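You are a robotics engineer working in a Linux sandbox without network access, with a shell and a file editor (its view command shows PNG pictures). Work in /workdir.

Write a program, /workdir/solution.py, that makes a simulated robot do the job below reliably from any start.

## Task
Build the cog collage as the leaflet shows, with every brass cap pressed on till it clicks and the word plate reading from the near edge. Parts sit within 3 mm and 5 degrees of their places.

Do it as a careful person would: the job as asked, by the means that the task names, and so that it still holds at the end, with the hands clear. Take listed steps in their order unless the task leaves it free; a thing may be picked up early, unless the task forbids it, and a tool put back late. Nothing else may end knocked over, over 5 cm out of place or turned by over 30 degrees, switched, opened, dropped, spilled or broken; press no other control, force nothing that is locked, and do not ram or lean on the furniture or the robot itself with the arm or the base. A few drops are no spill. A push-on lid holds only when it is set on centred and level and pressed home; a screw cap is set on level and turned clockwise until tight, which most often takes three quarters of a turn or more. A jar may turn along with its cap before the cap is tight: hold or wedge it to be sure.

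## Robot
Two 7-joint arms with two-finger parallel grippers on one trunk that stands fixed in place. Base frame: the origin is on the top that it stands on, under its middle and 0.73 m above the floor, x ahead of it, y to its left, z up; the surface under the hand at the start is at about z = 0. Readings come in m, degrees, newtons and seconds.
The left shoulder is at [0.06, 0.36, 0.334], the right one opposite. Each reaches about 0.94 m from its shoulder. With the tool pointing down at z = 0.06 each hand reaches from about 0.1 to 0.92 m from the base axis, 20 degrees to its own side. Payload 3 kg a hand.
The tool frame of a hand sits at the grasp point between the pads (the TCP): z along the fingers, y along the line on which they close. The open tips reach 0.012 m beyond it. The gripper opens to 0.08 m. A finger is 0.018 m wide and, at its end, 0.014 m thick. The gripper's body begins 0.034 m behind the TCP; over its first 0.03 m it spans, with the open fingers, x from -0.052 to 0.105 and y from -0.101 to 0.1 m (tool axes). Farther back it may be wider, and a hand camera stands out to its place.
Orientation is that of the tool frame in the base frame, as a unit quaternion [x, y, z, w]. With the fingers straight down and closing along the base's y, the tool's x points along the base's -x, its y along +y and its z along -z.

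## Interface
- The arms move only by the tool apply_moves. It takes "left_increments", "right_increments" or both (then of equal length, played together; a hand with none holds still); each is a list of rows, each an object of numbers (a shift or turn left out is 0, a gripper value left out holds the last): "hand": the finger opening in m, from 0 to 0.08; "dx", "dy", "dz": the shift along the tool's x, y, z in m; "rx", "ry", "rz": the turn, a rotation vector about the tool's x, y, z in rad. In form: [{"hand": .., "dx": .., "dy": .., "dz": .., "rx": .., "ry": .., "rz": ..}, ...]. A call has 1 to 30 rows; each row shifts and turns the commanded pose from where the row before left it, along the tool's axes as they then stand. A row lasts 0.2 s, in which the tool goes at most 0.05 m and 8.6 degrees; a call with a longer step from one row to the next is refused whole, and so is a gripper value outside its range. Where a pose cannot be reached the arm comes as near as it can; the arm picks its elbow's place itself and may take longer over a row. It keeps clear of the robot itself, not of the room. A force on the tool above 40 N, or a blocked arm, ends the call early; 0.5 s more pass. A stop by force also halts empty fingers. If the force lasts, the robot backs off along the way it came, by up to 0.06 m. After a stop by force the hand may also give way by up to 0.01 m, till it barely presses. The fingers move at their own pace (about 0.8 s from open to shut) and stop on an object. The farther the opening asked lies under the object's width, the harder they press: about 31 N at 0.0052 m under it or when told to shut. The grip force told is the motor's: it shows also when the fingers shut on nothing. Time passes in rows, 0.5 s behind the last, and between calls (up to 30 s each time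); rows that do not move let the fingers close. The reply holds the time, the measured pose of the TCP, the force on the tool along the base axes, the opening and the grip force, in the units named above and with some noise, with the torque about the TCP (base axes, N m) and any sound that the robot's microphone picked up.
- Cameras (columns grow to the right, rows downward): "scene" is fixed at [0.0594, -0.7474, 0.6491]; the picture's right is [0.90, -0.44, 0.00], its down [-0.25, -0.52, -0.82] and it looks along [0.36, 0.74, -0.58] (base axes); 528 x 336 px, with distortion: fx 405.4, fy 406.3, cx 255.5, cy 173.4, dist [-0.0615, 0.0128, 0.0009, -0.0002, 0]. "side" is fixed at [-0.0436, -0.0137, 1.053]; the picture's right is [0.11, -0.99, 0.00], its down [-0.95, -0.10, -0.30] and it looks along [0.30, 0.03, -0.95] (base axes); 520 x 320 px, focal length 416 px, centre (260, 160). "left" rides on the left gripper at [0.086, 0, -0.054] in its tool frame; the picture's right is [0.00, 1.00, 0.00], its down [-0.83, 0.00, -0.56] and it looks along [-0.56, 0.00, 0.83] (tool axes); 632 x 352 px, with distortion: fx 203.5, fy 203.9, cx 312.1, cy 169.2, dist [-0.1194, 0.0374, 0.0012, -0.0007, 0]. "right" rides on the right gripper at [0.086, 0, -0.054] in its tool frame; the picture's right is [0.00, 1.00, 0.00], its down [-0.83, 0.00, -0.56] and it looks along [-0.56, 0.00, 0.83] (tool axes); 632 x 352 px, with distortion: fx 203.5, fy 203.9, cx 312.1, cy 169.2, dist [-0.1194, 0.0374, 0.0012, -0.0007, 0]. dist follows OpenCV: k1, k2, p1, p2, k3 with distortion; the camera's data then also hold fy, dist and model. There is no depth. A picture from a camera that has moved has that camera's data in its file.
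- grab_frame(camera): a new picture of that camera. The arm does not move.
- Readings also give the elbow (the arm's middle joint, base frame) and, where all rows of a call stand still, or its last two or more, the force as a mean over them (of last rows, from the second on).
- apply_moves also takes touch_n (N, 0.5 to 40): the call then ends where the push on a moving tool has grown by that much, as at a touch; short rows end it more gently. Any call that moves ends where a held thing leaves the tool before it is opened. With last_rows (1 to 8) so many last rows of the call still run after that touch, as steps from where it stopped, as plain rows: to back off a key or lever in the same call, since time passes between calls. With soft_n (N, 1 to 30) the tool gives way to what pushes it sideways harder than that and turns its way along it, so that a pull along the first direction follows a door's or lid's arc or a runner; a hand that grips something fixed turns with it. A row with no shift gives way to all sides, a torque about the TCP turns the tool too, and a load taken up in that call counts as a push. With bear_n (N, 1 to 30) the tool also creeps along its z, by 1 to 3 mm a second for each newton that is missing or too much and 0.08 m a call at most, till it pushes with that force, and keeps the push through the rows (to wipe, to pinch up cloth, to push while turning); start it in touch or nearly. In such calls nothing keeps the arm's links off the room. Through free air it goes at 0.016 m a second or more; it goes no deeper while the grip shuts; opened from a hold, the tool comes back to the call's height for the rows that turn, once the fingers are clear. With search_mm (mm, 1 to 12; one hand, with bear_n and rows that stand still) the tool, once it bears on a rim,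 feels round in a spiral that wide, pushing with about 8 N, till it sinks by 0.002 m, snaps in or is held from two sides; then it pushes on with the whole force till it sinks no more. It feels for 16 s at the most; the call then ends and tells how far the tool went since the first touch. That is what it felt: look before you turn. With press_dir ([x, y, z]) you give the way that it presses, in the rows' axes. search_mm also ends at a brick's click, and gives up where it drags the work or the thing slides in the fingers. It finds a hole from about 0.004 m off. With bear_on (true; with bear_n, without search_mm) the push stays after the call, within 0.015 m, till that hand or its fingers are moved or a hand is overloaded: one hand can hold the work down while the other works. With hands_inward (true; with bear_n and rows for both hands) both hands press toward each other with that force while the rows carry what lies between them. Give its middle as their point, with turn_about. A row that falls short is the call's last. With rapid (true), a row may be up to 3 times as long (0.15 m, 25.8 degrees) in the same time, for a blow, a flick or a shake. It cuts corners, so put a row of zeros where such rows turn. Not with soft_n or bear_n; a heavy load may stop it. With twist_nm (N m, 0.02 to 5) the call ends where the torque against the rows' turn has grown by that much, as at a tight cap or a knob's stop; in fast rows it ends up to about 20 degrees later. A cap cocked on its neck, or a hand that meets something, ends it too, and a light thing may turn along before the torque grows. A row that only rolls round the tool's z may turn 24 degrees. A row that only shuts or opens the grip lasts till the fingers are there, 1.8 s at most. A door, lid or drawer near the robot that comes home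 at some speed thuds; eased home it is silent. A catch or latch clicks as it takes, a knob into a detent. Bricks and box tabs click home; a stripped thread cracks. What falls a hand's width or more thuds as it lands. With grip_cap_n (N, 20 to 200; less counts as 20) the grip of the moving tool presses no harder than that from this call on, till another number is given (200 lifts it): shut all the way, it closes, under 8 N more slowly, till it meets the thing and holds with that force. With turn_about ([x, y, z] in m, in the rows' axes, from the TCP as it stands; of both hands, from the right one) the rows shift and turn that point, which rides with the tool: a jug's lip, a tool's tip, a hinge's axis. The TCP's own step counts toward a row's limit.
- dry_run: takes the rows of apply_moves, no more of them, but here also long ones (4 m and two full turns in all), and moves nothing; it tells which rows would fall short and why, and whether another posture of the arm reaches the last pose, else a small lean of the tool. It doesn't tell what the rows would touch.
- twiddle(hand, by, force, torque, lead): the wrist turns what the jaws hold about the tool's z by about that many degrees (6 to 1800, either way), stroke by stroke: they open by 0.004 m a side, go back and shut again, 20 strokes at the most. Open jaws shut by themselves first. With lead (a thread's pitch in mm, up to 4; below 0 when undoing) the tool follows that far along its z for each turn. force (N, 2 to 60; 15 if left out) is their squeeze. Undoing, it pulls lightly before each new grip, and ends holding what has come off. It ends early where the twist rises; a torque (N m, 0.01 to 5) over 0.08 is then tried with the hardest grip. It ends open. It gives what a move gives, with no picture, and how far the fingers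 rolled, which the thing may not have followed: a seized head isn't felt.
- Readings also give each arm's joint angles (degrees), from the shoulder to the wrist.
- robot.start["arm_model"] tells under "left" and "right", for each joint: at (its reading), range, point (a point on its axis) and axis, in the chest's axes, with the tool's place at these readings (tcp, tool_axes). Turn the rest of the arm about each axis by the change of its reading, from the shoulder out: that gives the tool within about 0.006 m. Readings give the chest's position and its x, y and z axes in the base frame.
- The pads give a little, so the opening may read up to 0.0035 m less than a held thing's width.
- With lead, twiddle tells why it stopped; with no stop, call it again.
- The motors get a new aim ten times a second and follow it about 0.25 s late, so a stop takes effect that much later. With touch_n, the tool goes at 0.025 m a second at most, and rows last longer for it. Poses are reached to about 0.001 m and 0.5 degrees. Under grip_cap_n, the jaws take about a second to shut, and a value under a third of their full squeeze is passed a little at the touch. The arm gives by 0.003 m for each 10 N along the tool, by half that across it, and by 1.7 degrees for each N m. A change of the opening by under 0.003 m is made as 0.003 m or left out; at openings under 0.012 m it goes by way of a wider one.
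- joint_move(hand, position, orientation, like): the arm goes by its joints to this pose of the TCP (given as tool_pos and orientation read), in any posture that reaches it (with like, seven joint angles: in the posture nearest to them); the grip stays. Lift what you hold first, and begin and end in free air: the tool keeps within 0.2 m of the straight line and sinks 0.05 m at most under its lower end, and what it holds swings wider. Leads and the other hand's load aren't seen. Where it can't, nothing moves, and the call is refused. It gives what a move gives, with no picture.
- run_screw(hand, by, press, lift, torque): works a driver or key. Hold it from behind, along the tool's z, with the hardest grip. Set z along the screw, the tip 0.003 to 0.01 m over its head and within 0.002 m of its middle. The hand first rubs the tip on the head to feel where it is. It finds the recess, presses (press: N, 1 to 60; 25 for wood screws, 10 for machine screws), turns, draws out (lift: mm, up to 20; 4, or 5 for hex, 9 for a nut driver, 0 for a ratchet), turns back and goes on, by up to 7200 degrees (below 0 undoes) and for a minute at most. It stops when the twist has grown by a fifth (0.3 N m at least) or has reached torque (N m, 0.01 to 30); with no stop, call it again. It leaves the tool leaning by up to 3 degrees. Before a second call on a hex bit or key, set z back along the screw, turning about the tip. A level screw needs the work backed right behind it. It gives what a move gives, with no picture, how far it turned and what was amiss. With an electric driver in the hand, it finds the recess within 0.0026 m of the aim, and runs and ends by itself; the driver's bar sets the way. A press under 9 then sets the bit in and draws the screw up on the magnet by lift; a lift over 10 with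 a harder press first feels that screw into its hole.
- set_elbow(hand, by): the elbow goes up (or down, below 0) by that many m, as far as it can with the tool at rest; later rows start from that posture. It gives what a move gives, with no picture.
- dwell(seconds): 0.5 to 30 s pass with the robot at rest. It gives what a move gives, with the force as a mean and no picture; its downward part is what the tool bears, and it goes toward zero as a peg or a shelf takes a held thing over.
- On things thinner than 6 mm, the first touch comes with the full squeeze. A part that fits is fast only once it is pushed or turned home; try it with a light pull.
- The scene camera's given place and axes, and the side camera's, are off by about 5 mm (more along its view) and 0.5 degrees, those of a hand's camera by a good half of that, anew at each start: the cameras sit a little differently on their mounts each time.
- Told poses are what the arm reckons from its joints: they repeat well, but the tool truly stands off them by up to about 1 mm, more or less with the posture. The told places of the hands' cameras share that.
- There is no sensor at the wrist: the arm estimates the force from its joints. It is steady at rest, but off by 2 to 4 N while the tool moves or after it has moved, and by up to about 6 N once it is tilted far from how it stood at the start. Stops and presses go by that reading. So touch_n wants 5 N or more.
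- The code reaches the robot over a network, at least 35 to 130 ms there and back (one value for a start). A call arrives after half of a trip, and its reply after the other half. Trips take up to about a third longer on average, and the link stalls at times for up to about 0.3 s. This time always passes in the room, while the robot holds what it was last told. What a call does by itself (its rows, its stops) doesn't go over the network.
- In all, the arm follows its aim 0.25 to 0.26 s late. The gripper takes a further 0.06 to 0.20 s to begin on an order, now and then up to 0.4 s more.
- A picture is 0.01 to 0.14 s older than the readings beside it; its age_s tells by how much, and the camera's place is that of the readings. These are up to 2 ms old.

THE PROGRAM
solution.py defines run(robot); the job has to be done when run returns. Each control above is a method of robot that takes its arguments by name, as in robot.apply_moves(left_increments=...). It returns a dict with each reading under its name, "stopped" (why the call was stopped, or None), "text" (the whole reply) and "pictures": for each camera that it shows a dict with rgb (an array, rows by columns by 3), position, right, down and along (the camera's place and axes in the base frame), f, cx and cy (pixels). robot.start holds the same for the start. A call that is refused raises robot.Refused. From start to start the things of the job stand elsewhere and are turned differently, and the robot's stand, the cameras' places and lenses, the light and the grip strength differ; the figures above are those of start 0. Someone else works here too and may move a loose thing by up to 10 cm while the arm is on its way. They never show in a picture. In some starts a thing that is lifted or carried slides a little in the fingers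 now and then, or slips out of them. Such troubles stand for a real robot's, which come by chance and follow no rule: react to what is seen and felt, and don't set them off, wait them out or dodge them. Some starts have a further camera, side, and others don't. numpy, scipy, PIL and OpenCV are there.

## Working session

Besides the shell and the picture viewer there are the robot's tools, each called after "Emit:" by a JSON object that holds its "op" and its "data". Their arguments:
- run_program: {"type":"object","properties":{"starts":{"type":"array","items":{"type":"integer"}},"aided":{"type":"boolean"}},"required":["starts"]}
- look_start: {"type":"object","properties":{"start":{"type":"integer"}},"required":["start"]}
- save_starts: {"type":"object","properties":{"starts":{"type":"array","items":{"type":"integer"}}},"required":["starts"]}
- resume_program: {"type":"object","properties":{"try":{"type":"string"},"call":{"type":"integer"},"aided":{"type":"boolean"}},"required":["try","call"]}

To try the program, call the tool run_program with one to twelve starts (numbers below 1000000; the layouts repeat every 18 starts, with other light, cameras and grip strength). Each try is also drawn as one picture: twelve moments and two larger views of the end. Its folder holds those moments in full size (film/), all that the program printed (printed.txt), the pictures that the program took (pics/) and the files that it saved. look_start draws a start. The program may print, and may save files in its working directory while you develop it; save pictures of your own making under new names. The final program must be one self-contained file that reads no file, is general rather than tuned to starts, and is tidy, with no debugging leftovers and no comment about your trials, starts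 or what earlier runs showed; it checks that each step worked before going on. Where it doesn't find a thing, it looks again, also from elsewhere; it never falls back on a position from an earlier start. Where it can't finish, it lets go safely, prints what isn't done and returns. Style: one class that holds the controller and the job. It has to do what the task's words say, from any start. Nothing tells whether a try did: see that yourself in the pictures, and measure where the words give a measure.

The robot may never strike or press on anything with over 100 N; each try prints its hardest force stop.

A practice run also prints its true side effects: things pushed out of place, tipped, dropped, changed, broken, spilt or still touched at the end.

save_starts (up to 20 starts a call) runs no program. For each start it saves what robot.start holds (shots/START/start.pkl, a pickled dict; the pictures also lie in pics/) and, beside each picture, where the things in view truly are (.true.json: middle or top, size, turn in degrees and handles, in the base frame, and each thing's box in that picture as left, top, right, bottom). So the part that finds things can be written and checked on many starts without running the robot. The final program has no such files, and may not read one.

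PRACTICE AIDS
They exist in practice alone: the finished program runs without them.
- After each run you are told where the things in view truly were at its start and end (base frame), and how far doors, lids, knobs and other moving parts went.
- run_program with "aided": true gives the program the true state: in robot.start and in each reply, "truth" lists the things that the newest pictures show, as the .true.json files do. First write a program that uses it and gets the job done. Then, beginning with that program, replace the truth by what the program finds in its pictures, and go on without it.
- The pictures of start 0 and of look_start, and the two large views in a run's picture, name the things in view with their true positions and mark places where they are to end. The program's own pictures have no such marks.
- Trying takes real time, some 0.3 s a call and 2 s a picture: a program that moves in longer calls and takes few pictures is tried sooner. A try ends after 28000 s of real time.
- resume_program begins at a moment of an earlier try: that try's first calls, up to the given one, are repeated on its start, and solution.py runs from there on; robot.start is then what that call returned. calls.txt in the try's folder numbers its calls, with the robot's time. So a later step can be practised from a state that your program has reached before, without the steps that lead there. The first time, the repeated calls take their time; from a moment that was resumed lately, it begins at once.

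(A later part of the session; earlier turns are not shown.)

View /workdir/v/side0.png

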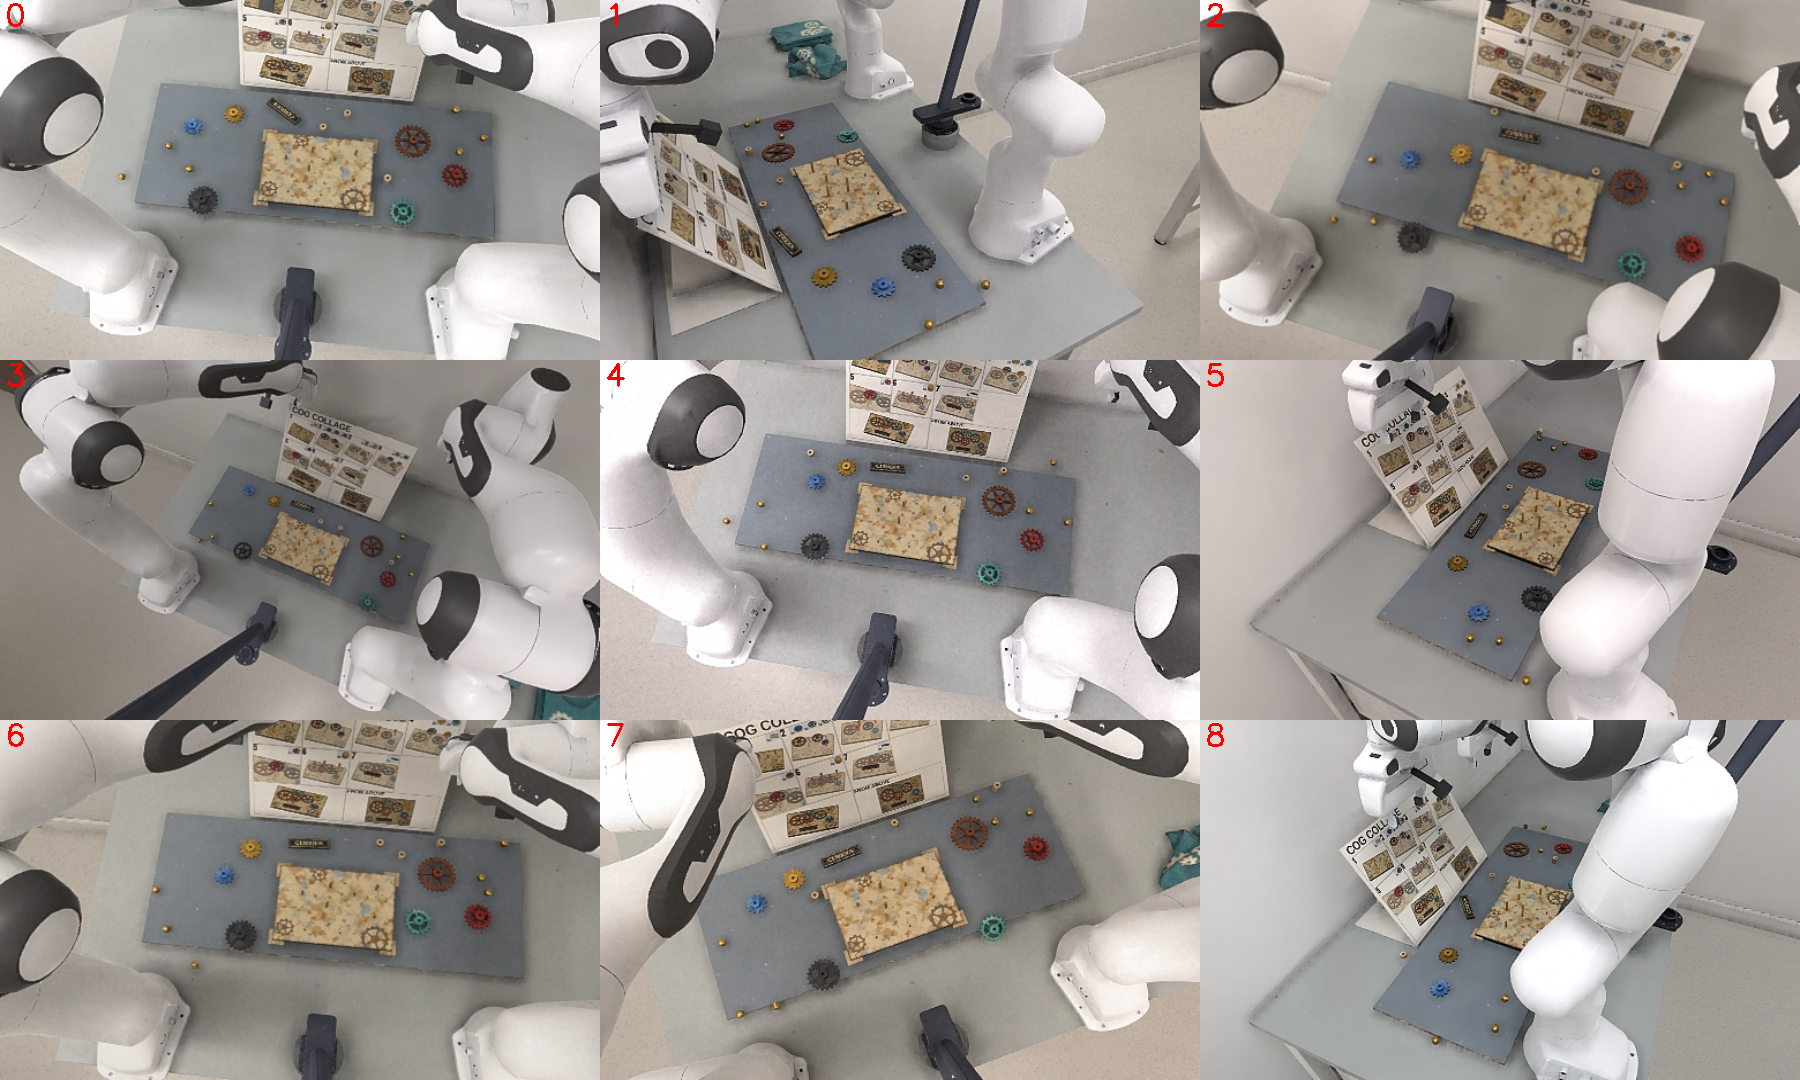

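View /workdir/v/scene0.png

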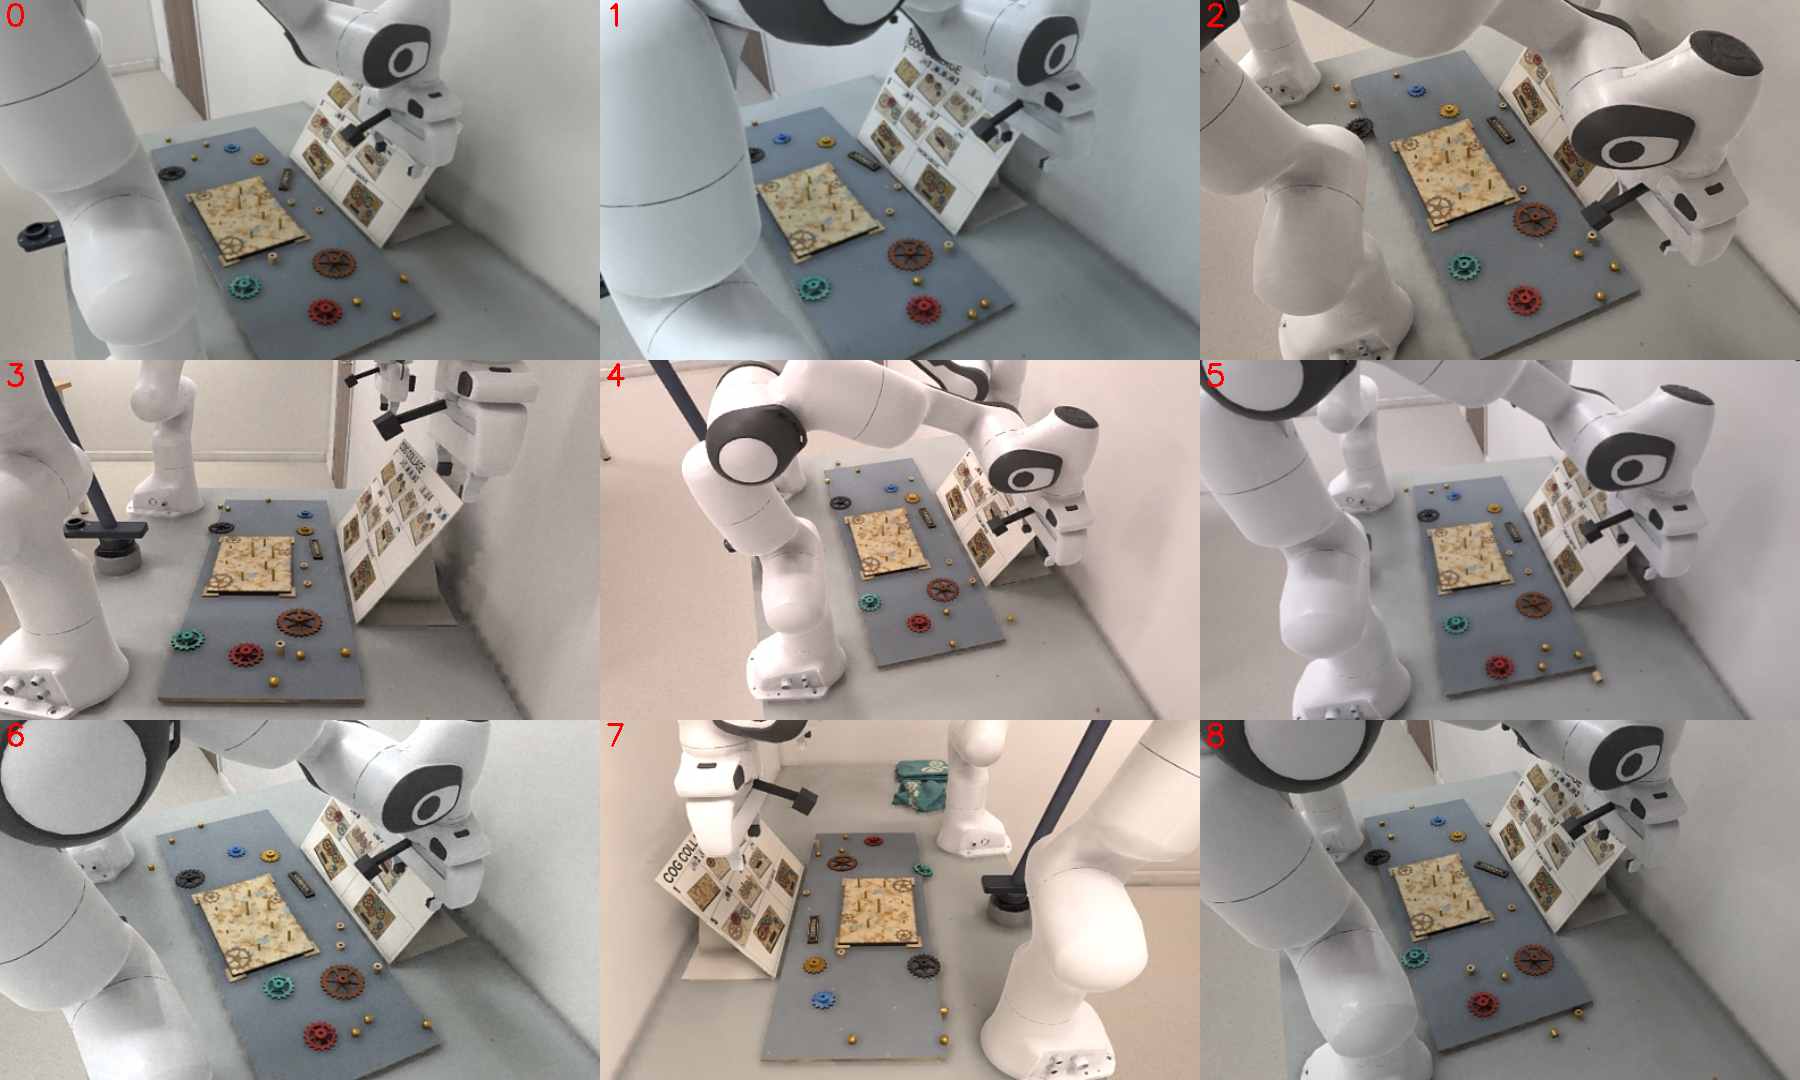

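View /workdir/v/side1.png

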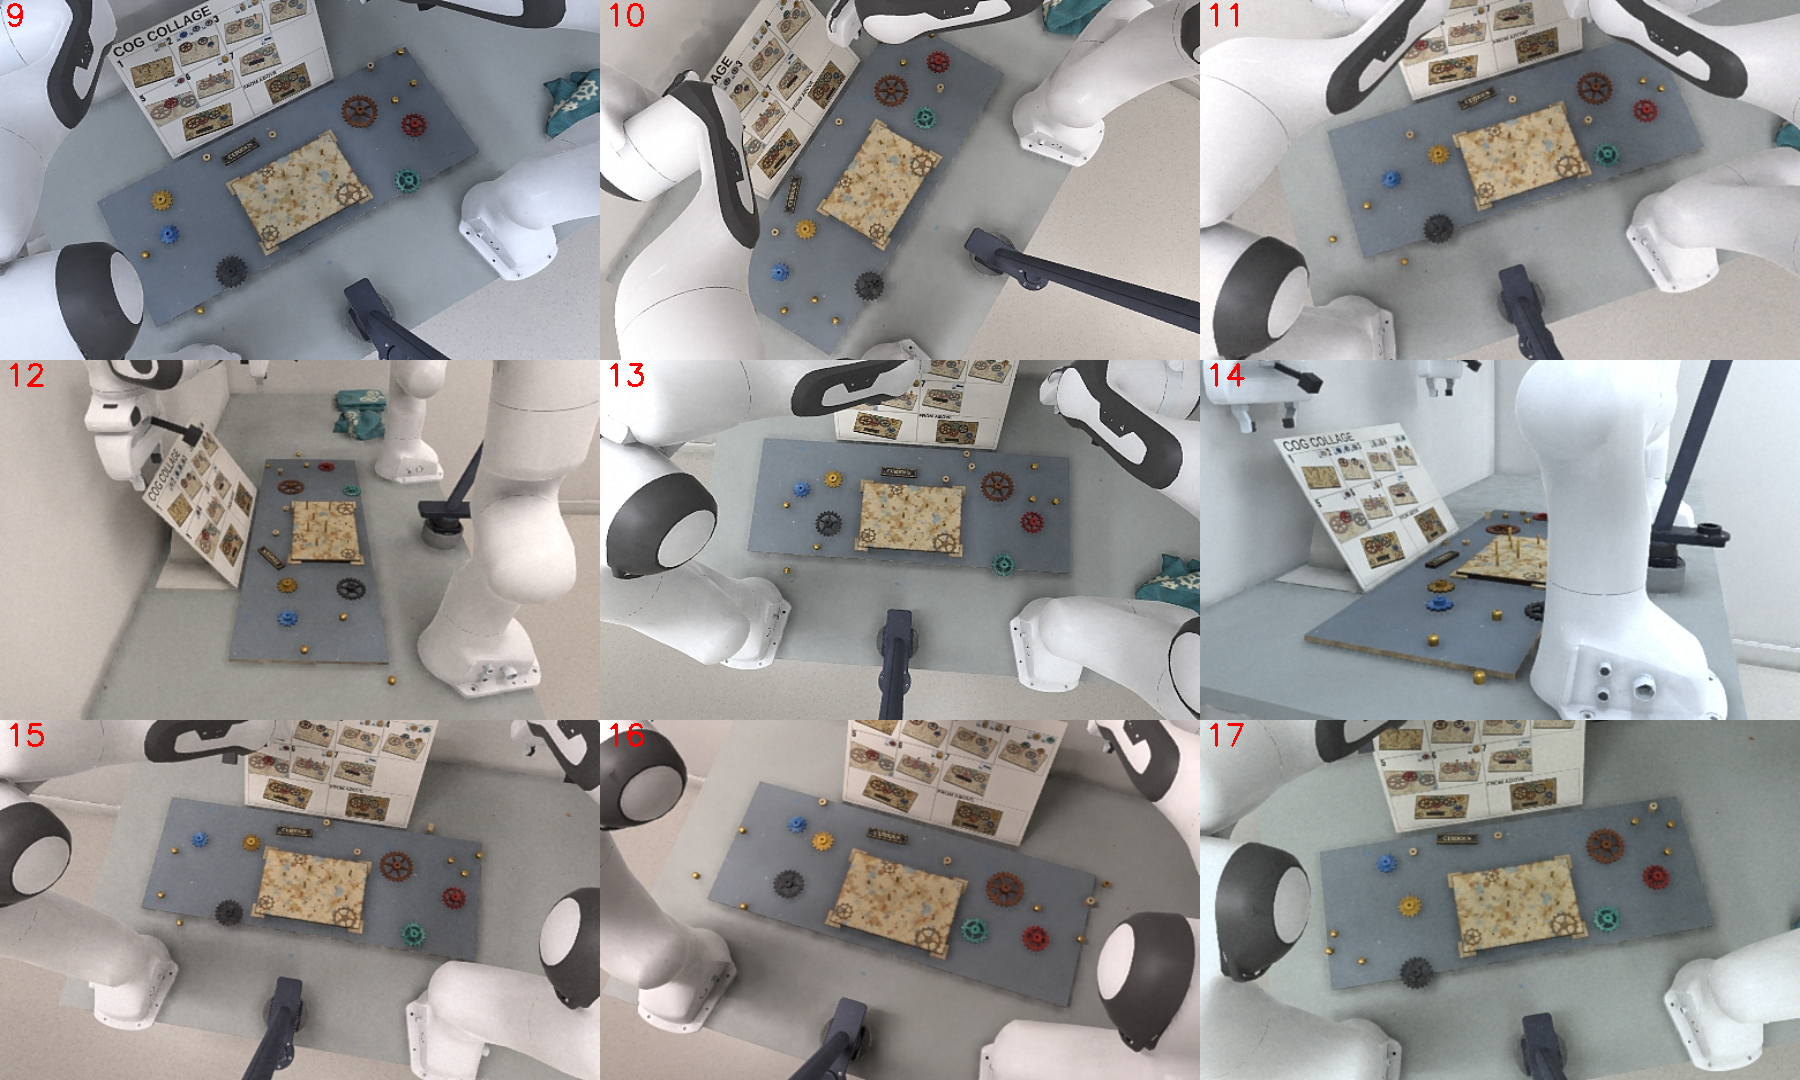

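```bash
cd /workdir; cat > truth.py <<'E'
import json,glob
def truth(i):
    out=[]
    for f in sorted(glob.glob(f'/workdir/shots/{i}/pics/*.true.json')):
        for t in json.load(open(f))['things']:
            if not any(o['name']==t['name'] and o['centre']==t['centre'] for o in out): out.append(t)
    return out
E
python3 -c "
from truth import *
import pickle
for i in range(18):
    s=pickle.load(open(f'shots/{i}/start.pkl','rb'))
    T=truth(i)
    print(i,len(T),'L',s['left_tool_pos'],s['left_orientation'],'R',s['right_tool_pos'],s['right_orientation'])
    print('   ',' '.join('%s(%d,%d,%d%s)'%(t['name'].replace('brass post ','').replace(' cog','').replace(' spacer','').replace('black word ',''),*[round(1000*c) for c in t['centre']], (',y%d'%t['yaw'] if 'plate' in t['name'] else '')+(',T%d'%t['tilt'] if t['tilt'] else '')) for t in sorted(T,key=lambda t:t['name'])))
"
```

```text
0 16 L [0.578, 0.1026, 0.3079] [-0.001, 1.0, 0.0, 0.0] R [0.502, -0.2472, 0.2514] [-0.001, 1.0, 0.0, 0.0]
    black(215,237,18) plate(456,82,16,y56) blue(395,290,18) cap(254,433,7) cap(286,280,18) cap(338,337,18) cap(392,-331,18) cap(434,-387,18) cap(501,-322,18) brown(410,-225,18) gold(437,199,18) red(334,-323,18) short(423,-14,16) short(465,-68,16) tall(306,-169,21) teal(233,-208,18)
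1 16 L [0.6357, 0.2751, 0.3001] [0.0, 1.0, 0.0, 0.0] R [0.5716, -0.1998, 0.2556] [0.0, 1.0, 0.0, 0.0]
    black(255,347,18) plate(477,187,16,y105) blue(347,379,18) cap(171,456,7) cap(251,422,18) cap(311,486,18) cap(384,-190,18) cap(423,-297,18) cap(455,-290,18) brown(410,-125,18) gold(436,307,18) red(362,-246,18) short(492,59,16) short(436,-5,16) tall(477,-152,21) teal(223,-112,18)
2 16 L [0.6264, 0.0341, 0.2592] [-0.001, 1.0, 0.0, -0.001] R [0.4491, -0.4998, 0.2656] [0.0, 1.0, 0.0, 0.0]
    black(166,105,13,T10) plate(455,-40,16,y-86) blue(330,172,18) cap(156,279,7) cap(176,196,7) cap(305,250,18) cap(440,-402,18) cap(430,-494,18) cap(485,-454,18) brown(407,-296,18) gold(375,69,18) red(309,-445,18) short(494,30,16) short(418,-221,16) tall(480,-382,21) teal(242,-339,18)
3 15 L [0.6194, 0.2003, 0.3371] [0.0, 1.0, 0.0, 0.0] R [0.5952, -0.3456, 0.3557] [0.0, 1.0, 0.0, 0.0]
    black(212,180,18) plate(455,60,16,y-86) blue(435,269,18) cap(215,300,18) cap(410,-320,18) cap(368,-381,18) cap(486,-312,18) brown(410,-225,18) collage leaflet(613,-10,133) gold(432,163,18) red(320,-315,18) short(424,-25,16) short(429,-99,16) tall(376,-305,21) teal(215,-278,18)
4 16 L [0.6421, 0.0765, 0.2527] [0.0, 1.0, 0.0, 0.0] R [0.514, -0.4011, 0.3426] [-0.002, 1.0, 0.0, 0.0]
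    black(219,197,18) plate(455,60,16,y-86) blue(388,231,18) cap(250,426,7) cap(305,350,18) cap(394,-301,18) cap(378,-395,18) cap(541,-353,7,T90) brown(410,-225,18) collage leaflet(620,-27,133) gold(439,163,18) red(320,-315,18) short(463,261,16) short(457,-137,16) tall(488,-226,21) teal(219,-221,18)
5 16 L [0.559, 0.1425, 0.3181] [0.001, 1.0, 0.0, 0.001] R [0.5421, -0.3634, 0.2902] [0.0, 1.0, 0.0, 0.0]
    black(228,199,18) plate(455,60,16,y-86) blue(320,289,18) cap(172,376,7) cap(252,330,18) cap(305,350,18) cap(415,-348,18) cap(393,-392,18) cap(475,-381,18) brown(429,-221,18) gold(430,190,18) red(310,-371,18) short(447,-113,16) short(419,-32,16) tall(496,-435,8,T90) teal(243,-240,18)
6 16 L [0.5468, 0.1775, 0.3432] [0.0, 1.0, 0.0, 0.0] R [0.4999, -0.2512, 0.2691] [0.0, 1.0, 0.0, -0.001]
    black(230,183,18) plate(455,60,16,y-86) blue(362,237,18) cap(227,341,18) cap(157,271,7) cap(313,379,18) cap(410,-320,18) cap(377,-335,18) cap(498,-371,18) brown(410,-225,18) gold(431,187,18) red(320,-315,18) short(447,-146,16) short(472,-97,16) tall(481,-229,21) teal(296,-188,18)
7 16 L [0.4925, 0.23, 0.3506] [0.0, 1.0, 0.0, 0.0] R [0.4819, -0.29, 0.3535] [0.0, 1.0, 0.0, 0.0]
    black(217,178,18) plate(455,60,16,y-86) blue(412,265,18) cap(197,360,18) cap(187,289,7,T90) cap(354,356,18) cap(416,-288,18) cap(410,-370,18) cap(482,-270,18) brown(410,-225,18) gold(439,173,18) red(325,-350,18) short(489,-77,16) short(387,141,16) tall(493,-324,21) teal(187,-189,16,T19)
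8 16 L [0.491, 0.1569, 0.3449] [0.0, 1.0, 0.0, 0.0] R [0.5142, -0.2401, 0.3004] [0.0, 1.0, 0.0, 0.0]
    black(150,235,18) plate(411,79,16,y-50) blue(345,340,18) cap(191,381,18) cap(202,306,18) cap(294,449,7) cap(315,-250,18) cap(354,-396,7,T90) cap(415,-377,7,T164) brown(390,-228,18) gold(375,248,18) red(253,-295,18) short(480,286,5,T180) short(404,-71,16) tall(256,-214,21) teal(160,-136,18)
9 16 L [0.6373, 0.2552, 0.3153] [0.0, 1.0, 0.0, 0.0] R [0.4845, -0.2843, 0.3513] [0.0, 1.0, 0.0, 0.0]
    black(222,202,18) plate(455,60,16,y-86) blue(360,282,18) cap(272,425,8,T128) cap(182,296,7) cap(343,344,18) cap(394,-309,18) cap(410,-370,18) cap(496,-389,18) brown(410,-225,18) gold(437,263,18) red(320,-315,18) short(455,-22,16) short(478,132,16) tall(494,-303,21) teal(212,-230,18)
10 16 L [0.5994, 0.131, 0.3131] [0.0, 1.0, 0.0, 0.0] R [0.4695, -0.2522, 0.289] [0.0, 1.0, 0.0, 0.0]
    black(202,210,18) plate(471,120,16,y-69) blue(395,290,18) cap(227,316,18) cap(292,301,18) cap(338,357,18) cap(423,-302,18) cap(402,-405,18) cap(504,-325,18) brown(410,-225,18) gold(399,174,18) red(350,-350,18) short(455,217,16) short(475,-89,16) tall(310,-290,21) teal(302,-206,18)
11 16 L [0.5409, 0.0389, 0.3524] [0.0, 1.0, 0.0, 0.0] R [0.4357, -0.3154, 0.3275] [0.001, 1.0, 0.0, 0.0]
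    black(206,117,18) plate(472,-59,16,y-83) blue(348,183,18) cap(259,343,7) cap(161,209,7) cap(305,250,18) cap(391,-436,18) cap(360,-469,18) cap(496,-476,18) brown(410,-325,18) gold(370,66,18) red(320,-415,18) short(442,-134,16) short(434,113,16) tall(337,-278,21) teal(248,-292,18)
12 16 L [0.6426, 0.1917, 0.3236] [0.0, 1.0, 0.0, 0.0] R [0.4861, -0.2882, 0.3255] [-0.001, 1.0, 0.0, 0.001]
    black(254,202,18) plate(445,104,16,y-50) blue(395,290,18) cap(194,425,7) cap(278,287,18) cap(358,369,18) cap(364,-355,18) cap(392,-449,7,T89) cap(493,-349,18) brown(410,-225,18) gold(400,195,18) red(296,-353,18) short(418,-103,16) short(440,9,16) tall(447,-302,21) teal(221,-207,18)
13 16 L [0.555, 0.0745, 0.2564] [0.0, 1.0, 0.0, 0.0] R [0.4835, -0.3265, 0.2919] [-0.001, 1.0, 0.0, 0.0]
    black(280,195,18) plate(430,29,16,y-91) blue(367,273,18) cap(154,286,7,T89) cap(217,217,18) cap(321,306,18) cap(381,-313,18) cap(378,-371,18) cap(472,-317,18) brown(410,-225,18) gold(400,195,18) red(320,-315,18) short(493,-142,16) short(419,-92,16) tall(455,-155,21) teal(204,-245,18)
14 16 L [0.6429, 0.1984, 0.2905] [0.0, 1.0, 0.0, 0.0] R [0.5749, -0.3403, 0.3375] [0.0, 1.0, 0.0, 0.0]
    black(151,209,18) plate(403,45,16,y-98) blue(316,241,18) cap(186,404,7) cap(216,254,18) cap(271,355,18) cap(326,-293,18) cap(360,-370,18) cap(394,-324,18) brown(362,-208,18) gold(346,172,18) red(299,-353,18) short(444,-57,16) short(401,-71,16) tall(437,-307,21) teal(129,-212,14,T15)
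15 16 L [0.5327, 0.1726, 0.2721] [-0.001, 1.0, 0.0, 0.0] R [0.5474, -0.4202, 0.3392] [-0.001, 1.0, 0.0, 0.0]
    black(216,177,18) plate(455,60,16,y-86) blue(395,290,18) cap(233,348,18) cap(173,290,7) cap(353,344,18) cap(440,-335,18) cap(410,-370,18) cap(465,-403,18) brown(403,-205,18) gold(407,160,18) red(343,-351,18) short(424,-104,16) short(492,-17,16) tall(526,-279,8,T90) teal(235,-263,18)
16 16 L [0.6442, 0.0913, 0.2963] [-0.001, 1.0, 0.0, -0.001] R [0.6043, -0.3445, 0.3224] [0.0, 1.0, 0.0, 0.0]
    black(280,231,18) plate(455,60,16,y-86) blue(422,265,18) cap(239,437,7) cap(201,304,18) cap(370,376,18) cap(386,-302,18) cap(346,-405,18) cap(490,-435,7,T180) brown(410,-225,18) gold(400,195,18) red(320,-315,18) short(492,228,16) short(436,-86,16) tall(433,-405,21) teal(298,-186,18)
17 16 L [0.6388, 0.2066, 0.2487] [0.0, 1.0, 0.0, 0.0] R [0.6073, -0.2999, 0.3278] [0.0, 1.0, 0.0, 0.0]
    black(200,216,18) plate(481,90,16,y-100) blue(451,248,18) cap(276,386,18) cap(243,322,18) cap(311,373,18) cap(373,-353,18) cap(435,-377,18) cap(456,-300,18) brown(410,-225,18) gold(345,211,18) red(320,-315,18) short(473,1,16) short(466,188,16) tall(480,-346,21) teal(246,-190,18)
```

```bash
cd /workdir; cat > base.py <<'E'
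import numpy as np, cv2, pickle, time
from scipy.spatial.transform import Rotation as Rot

def down(yaw=0.0, pitch=0.0):
    """fingers down; yaw about base z; pitch about tool y"""
    R=Rot.from_euler('z',yaw,degrees=True)*Rot.from_quat([0,1,0,0])*Rot.from_euler('y',pitch,degrees=True)
    return R.as_matrix()
CAM=np.array([0.086,0,-0.054])
class B:
    def __init__(s,robot):
        s.r=robot; s.last=robot.start; s.n=0; s.shots=[]
        s.cmd={h:s.pose(h) for h in ('left','right')}
    def pose(s,h):
        return np.array(s.last[h+'_tool_pos']),Rot.from_quat(s.last[h+'_orientation']).as_matrix()
    def rows(s,h,p,R,step=0.045,rstep=8.0,hand=None,frm=None):
        p0,R0=frm or s.cmd[h]
        rv=Rot.from_matrix(R0.T@R).as_rotvec()
        n=max(1,int(np.ceil(max(np.linalg.norm(p-p0)/step,np.degrees(np.linalg.norm(rv))/rstep))))
        rows=[];Rc=R0
        for i in range(n):
            d=Rc.T@(p-p0)/n
            row=dict(dx=d[0],dy=d[1],dz=d[2],rx=rv[0]/n,ry=rv[1]/n,rz=rv[2]/n)
            row={k:float(v) for k,v in row.items()}
            if hand is not None: row['hand']=hand
            rows.append(row); Rc=Rc@Rot.from_rotvec(rv/n).as_matrix()
        return rows
    def go(s,h,p,R=None,step=0.045,hand=None,**kw):
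        p=np.array(p,float)
        if R is None: R=s.cmd[h][1]
        rows=s.rows(h,p,R,step,hand=hand)
        for i in range(0,len(rows),30):
            s.last=s.r.apply_moves(**{h+'_increments':rows[i:i+30]},**kw)
            if s.last['stopped']: break
        s.cmd[h]=(p,R) if not s.last['stopped'] else s.pose(h)
        q,Q=s.pose(h)
        print(h,'go',np.round(p,4),'err',np.round((q-p)*1000,1),'rot %.1f'%np.degrees(np.linalg.norm(Rot.from_matrix(Q.T@R).as_rotvec())),'stop',s.last['stopped'],'F',s.last[h+'_contact_force'],'open',s.last[h+'_opening'],'J',s.last[h+'_joint angles'],list(s.last.get('pictures',{})))
        return s.last
    def shot(s,cam,tag=''):
        r=s.r.grab_frame(camera=cam)
        p=r['pictures'][cam]
        s.shots.append(dict(tag=tag,cam=cam,pic=p,read={k:v for k,v in r.items() if k!='pictures'}))
        return p
    def save(s):
        pickle.dump(s.shots,open('shots.pkl','wb'))
E
cat > exp1.py <<'E'
def run(robot):
    b=B(robot)
    b.go('left',[0.45,0.35,0.35],down())
    print(b.last['text'])
    print(b.last.keys())
    b.go('right',[0.40,-0.25,0.35],down())
    # camera looks at leaflet
    for y,x,z in [(0.0,0.45,0.30),(0.09,0.52,0.25),(-0.01,0.52,0.25),(-0.11,0.52,0.25),(-0.11,0.47,0.17),(-0.01,0.47,0.17),(0.09,0.47,0.17),(0.06,0.44,0.10),(-0.09,0.44,0.10)]:
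        b.go('right',[x,y,z],down(0,-15))
        b.shot('right','leaf')
    b.go('right',[0.38,0.0,0.25],down(0,0))
    b.shot('right','board')
    b.go('right',[0.30,0.0,0.2],down(0,25))
    b.shot('right','board')
    b.go('right',[0.30,0.0,0.12],down(0,25))
    b.shot('right','board')
    b.go('right',[0.33,0.0,0.10],down(0,0))
    b.shot('right','board')
    b.save()
E
cat base.py exp1.py > solution.py
```

```text
(no output)
```

Emit:
{"op": "run_program", "data": {"starts": [0], "aided": true}}

```text
start 0: the program ran to its end; ended at 23 s after 28 calls; force stops 0; side effects: none; picture: runs/002_start0/film.png
truly, at the start (base frame, m): brown cog middle [0.41, -0.225, 0.018], turned -90.0 degrees; black cog middle [0.215, 0.237, 0.018], turned 89.0 degrees; blue cog middle [0.395, 0.29, 0.018], turned -56.0 degrees; teal cog middle [0.233, -0.208, 0.018], turned 140.0 degrees; short cog spacer middle [0.423, -0.014, 0.016], turned 143.0 degrees; gold cog middle [0.437, 0.199, 0.018], turned -115.0 degrees; short cog spacer middle [0.465, -0.068, 0.016], turned 51.0 degrees; red cog middle [0.334, -0.323, 0.018], turned -62.0 degrees; tall cog spacer middle [0.306, -0.169, 0.021], turned 144.0 degrees; black word plate middle [0.456, 0.082, 0.016], turned 56.0 degrees; brass post cap middle [0.254, 0.433, 0.007], turned -105.0 degrees; brass post cap middle [0.286, 0.28, 0.018], turned -172.0 degrees; brass post cap middle [0.338, 0.337, 0.018], turned -58.0 degrees; brass post cap middle [0.392, -0.331, 0.018], turned -88.0 degrees; brass post cap middle [0.434, -0.387, 0.018], turned -73.0 degrees; brass post cap middle [0.501, -0.322, 0.018], turned -147.0 degrees
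truly, at the end (base frame, m): brown cog middle [0.41, -0.225, 0.018], turned -90.0 degrees; black cog middle [0.215, 0.237, 0.018], turned 89.0 degrees; blue cog middle [0.395, 0.29, 0.018], turned -56.0 degrees; teal cog middle [0.233, -0.208, 0.018], turned 140.0 degrees; short cog spacer middle [0.423, -0.014, 0.016], turned 143.0 degrees; gold cog middle [0.437, 0.199, 0.018], turned -115.0 degrees; short cog spacer middle [0.465, -0.068, 0.016], turned 51.0 degrees; red cog middle [0.334, -0.323, 0.018], turned -62.0 degrees; tall cog spacer middle [0.306, -0.169, 0.021], turned 144.0 degrees; black word plate middle [0.456, 0.082, 0.016], turned 56.0 degrees; brass post cap middle [0.254, 0.433, 0.007], turned -105.0 degrees; brass post cap middle [0.286, 0.28, 0.018], turned -172.0 degrees; brass post cap middle [0.338, 0.337, 0.018], turned -58.0 degrees; brass post cap middle [0.392, -0.331, 0.018], turned -88.0 degrees; brass post cap middle [0.434, -0.387, 0.018], turned -73.0 degrees; brass post cap middle [0.501, -0.322, 0.018], turned -147.0 degrees
0, 0.0, 1.0]]
dict_keys(['stopped', 'text', 'time_s', 'left_tool_pos', 'left_orientation', 'left_contact_force', 'left_moment', 'left_opening', 'left_finger_force', 'left_joint angles', 'left_elbow', 'right_tool_pos', 'right_orientation', 'right_contact_force', 'right_moment', 'right_opening', 'right_finger_force', 'right_joint angles', 'right_elbow', "left joints allow a turn about the tool's z of", 'chest position', 'chest axes', 'truth', 'pictures'])
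right go [ 0.4  -0.25  0.35] err [ 0.  -0.6  0. ] rot 0.3 stop None F [-0.3, -0.7, -0.2] open 0.0801 J [2.9, -36.4, 13.4, 149.5, 8.6, 66.1, 10.2] []
right go [0.45 0.   0.3 ] err [-0.3  0.7 -0.3] rot 0.4 stop None F [-0.1, -0.8, 1.0] open 0.0801 J [1.4, -7.2, 43.1, 133.0, -8.5, 42.2, 50.6] []
right go [0.52 0.09 0.25] err [ 0.6 -0.1  0.1] rot 0.4 stop None F [-0.2, -0.3, 0.1] open 0.0801 J [8.4, 21.9, 41.1, 110.3, -34.9, 47.6, 68.8] []
right go [ 0.52 -0.01  0.25] err [ 0.5 -0.6 -0.4] rot 0.2 stop None F [0.2, 1.5, 0.7] open 0.0801 J [-3.1, 8.4, 42.1, 126.8, -24.7, 37.4, 56.5] []
right go [ 0.52 -0.11  0.25] err [ 0.2  0.  -0.3] rot 0.1 stop None F [0.4, 2.4, 0.8] open 0.0801 J [-8.9, -3.4, 38.4, 139.2, -10.0, 30.7, 37.6] []
right go [ 0.47 -0.11  0.17] err [-0.1 -0.2  0. ] rot 0.1 stop None F [1.6, 0.7, 0.9] open 0.0801 J [-8.7, 2.0, 38.8, 148.3, -27.8, 19.1, 55.4] []
right go [ 0.47 -0.01  0.17] err [ 0.2  0.3 -0.3] rot 0.4 stop None F [0.8, -0.2, 0.2] open 0.0801 J [-1.4, 13.6, 41.7, 134.6, -40.2, 29.4, 73.0] []
right go [0.47 0.09 0.17] err [ 0.   0.2 -0.1] rot 0.2 stop None F [0.3, -0.6, 0.4] open 0.0801 J [11.2, 25.1, 39.2, 118.8, -44.6, 39.4, 81.1] []
right go [0.44 0.06 0.1 ] err [ 0.2 -0.2 -0.2] rot 0.1 stop None F [1.4, 0.6, 0.4] open 0.0801 J [13.3, 28.1, 34.0, 125.9, -56.5, 30.9, 92.2] []
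right go [ 0.44 -0.09  0.1 ] err [ 0.3 -0.7  0.2] rot 0.2 stop None F [1.0, 0.0, 0.4] open 0.0801 J [0.9, 14.3, 28.7, 145.8, -60.1, 15.8, 85.4] []
right go [0.38 0.   0.25] err [-0.9  0.5  0.2] rot 0.2 stop None F [0.7, -1.1, -0.2] open 0.0801 J [-1.3, -7.7, 49.6, 137.4, 7.7, 47.9, 42.7] []
right go [0.3 0.  0.2] err [ 0.  -0.4  0.3] rot 0.0 stop None F [0.2, -0.9, 0.2] open 0.0801 J [1.2, 1.2, 48.4, 137.3, 20.7, 60.2, 36.5] []
right go [0.3  0.   0.12] err [ 0.3  0.4 -0.5] rot 0.1 stop None F [-0.9, -0.6, 0.5] open 0.0801 J [1.8, 16.5, 47.7, 139.1, 9.4, 46.6, 42.5] []
right go [0.33 0.   0.1 ] err [0.5 0.5 0.3] rot 0.5 stop None F [-0.7, -0.2, 1.2] open 0.0801 J [15.8, 13.1, 34.4, 146.1, -17.9, 24.4, 66.2] []
```

```bash
cd /workdir; ls runs/002_start0 runs/002_start0/pics; head -30 runs/002_start0/printed.txt; cat > mont.py <<'E'
import sys,pickle,cv2,numpy as np
def mont(ims,cols,out,scale=1.0):
    ims=[cv2.resize(i,None,fx=scale,fy=scale,interpolation=cv2.INTER_CUBIC) if scale!=1 else i for i in ims]
    h=max(i.shape[0] for i in ims); w=max(i.shape[1] for i in ims)
    ims=[np.pad(i,((0,h-i.shape[0]),(0,w-i.shape[1]),(0,0))) for i in ims]
    while len(ims)%cols: ims.append(np.zeros_like(ims[0]))
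    cv2.imwrite(out,np.vstack([np.hstack(ims[r:r+cols]) for r in range(0,len(ims),cols)]))
def bgr(p): return np.ascontiguousarray(p['rgb'][:,:,::-1])
E
python3 -c "
from mont import *
S=pickle.load(open('runs/002_start0/shots.pkl','rb'))
mont([bgr(s['pic'])[::-1,::-1] for s in S[:9]],3,'v/a.png')
mont([bgr(s['pic'])[::-1,::-1] for s in S[9:]],2,'v/b.png',1.5)
"
```

```text
runs/002_start0:
calls.txt
film
film.png
pics
printed.txt
shots.pkl
solution.py

runs/002_start0/pics:
000_left.json
000_left.png
000_right.json
000_right.png
000_scene.json
000_scene.png
000_side.json
000_side.png
005_right.json
005_right.png
007_right.json
007_right.png
009_right.json
009_right.png
011_right.json
011_right.png
014_right.json
014_right.png
016_right.json
016_right.png
018_right.json
018_right.png
020_right.json
020_right.png
023_right.json
023_right.png
025_right.json
025_right.png
027_right.json
027_right.png
029_right.json
029_right.png
032_right.json
032_right.png
left go [0.45 0.35 0.35] err [ 0.5  0.5 -0.1] rot 0.2 stop None F [-0.2, 0.4, -0.9] open 0.0801 J [10.1, -28.9, -7.9, 144.5, -4.1, 64.2, 5.1] []
time_s: 2.8
left_tool_pos: [0.4505, 0.3505, 0.3499]
left_orientation: [-0.001, 1.0, -0.001, 0.0]
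left_contact_force: [-0.2, 0.4, -0.9]
left_moment: [-0.03, 0.03, -0.06]
left_opening: 0.0801
left_finger_force: 0.1
left_joint angles: [10.1, -28.9, -7.9, 144.5, -4.1, 64.2, 5.1]
left_elbow: [-0.018, 0.3851, 0.6501]
right_tool_pos: [0.502, -0.2472, 0.2514]
right_orientation: [-0.001, 1.0, 0.0, 0.0]
right_contact_force: [0.6, 0.0, 0.3]
right_moment: [-0.1, 0.09, -0.01]
right_opening: 0.0801
right_finger_force: 0.0
right_joint angles: [-1.2, -9.6, 15.4, 142.1, 3.4, 47.2, 11.7]
right_elbow: [0.086, -0.3391, 0.6592]
left joints allow a turn about the tool's z of: [260.0, -170.0]
chest position: [0.0, 0.0001, 0.334]
chest axes: [[1.0, 0.0, 0.0], [0.0, 1.0, 0.0], [0.0, 0.0, 1.0]]
dict_keys(['stopped', 'text', 'time_s', 'left_tool_pos', 'left_orientation', 'left_contact_force', 'left_moment', 'left_opening', 'left_finger_force', 'left_joint angles', 'left_elbow', 'right_tool_pos', 'right_orientation', 'right_contact_force', 'right_moment', 'right_opening', 'right_finger_force', 'right_joint angles', 'right_elbow', "left joints allow a turn about the tool's z of", 'chest position', 'chest axes', 'truth', 'pictures'])
right go [ 0.4  -0.25  0.35] err [ 0.  -0.6  0. ] rot 0.3 stop None F [-0.3, -0.7, -0.2] open 0.0801 J [2.9, -36.4, 13.4, 149.5, 8.6, 66.1, 10.2] []
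right go [0.45 0.   0.3 ] err [-0.3  0.7 -0.3] rot 0.4 stop None F [-0.1, -0.8, 1.0] open 0.0801 J [1.4, -7.2, 43.1, 133.0, -8.5, 42.2, 50.6] []
right go [0.52 0.09 0.25] err [ 0.6 -0.1  0.1] rot 0.4 stop None F [-0.2, -0.3, 0.1] open 0.0801 J [8.4, 21.9, 41.1, 110.3, -34.9, 47.6, 68.8] []
right go [ 0.52 -0.01  0.25] err [ 0.5 -0.6 -0.4] rot 0.2 stop None F [0.2, 1.5, 0.7] open 0.0801 J [-3.1, 8.4, 42.1, 126.8, -24.7, 37.4, 56.5] []
right go [ 0.52 -0.11  0.25] err [ 0.2  0.  -0.3] rot 0.1 stop None F [0.4, 2.4, 0.8] open 0.0801 J [-8.9, -3.4, 38.4, 139.2, -10.0, 30.7, 37.6] []
right go [ 0.47 -0.11  0.17] err [-0.1 -0.2  0. ] rot 0.1 stop None F [1.6, 0.7, 0.9] open 0.0801 J [-8.7, 2.0, 38.8, 148.3, -27.8, 19.1, 55.4] []
right go [ 0.47 -0.01  0.17] err [ 0.2  0.3 -0.3] rot 0.4 stop None F [0.8, -0.2, 0.2] open 0.0801 J [-1.4, 13.6, 41.7, 134.6, -40.2, 29.4, 73.0] []
right go [0.47 0.09 0.17] err [ 0.   0.2 -0.1] rot 0.2 stop None F [0.3, -0.6, 0.4] open 0.0801 J [11.2, 25.1, 39.2, 118.8, -44.6, 39.4, 81.1] []
```

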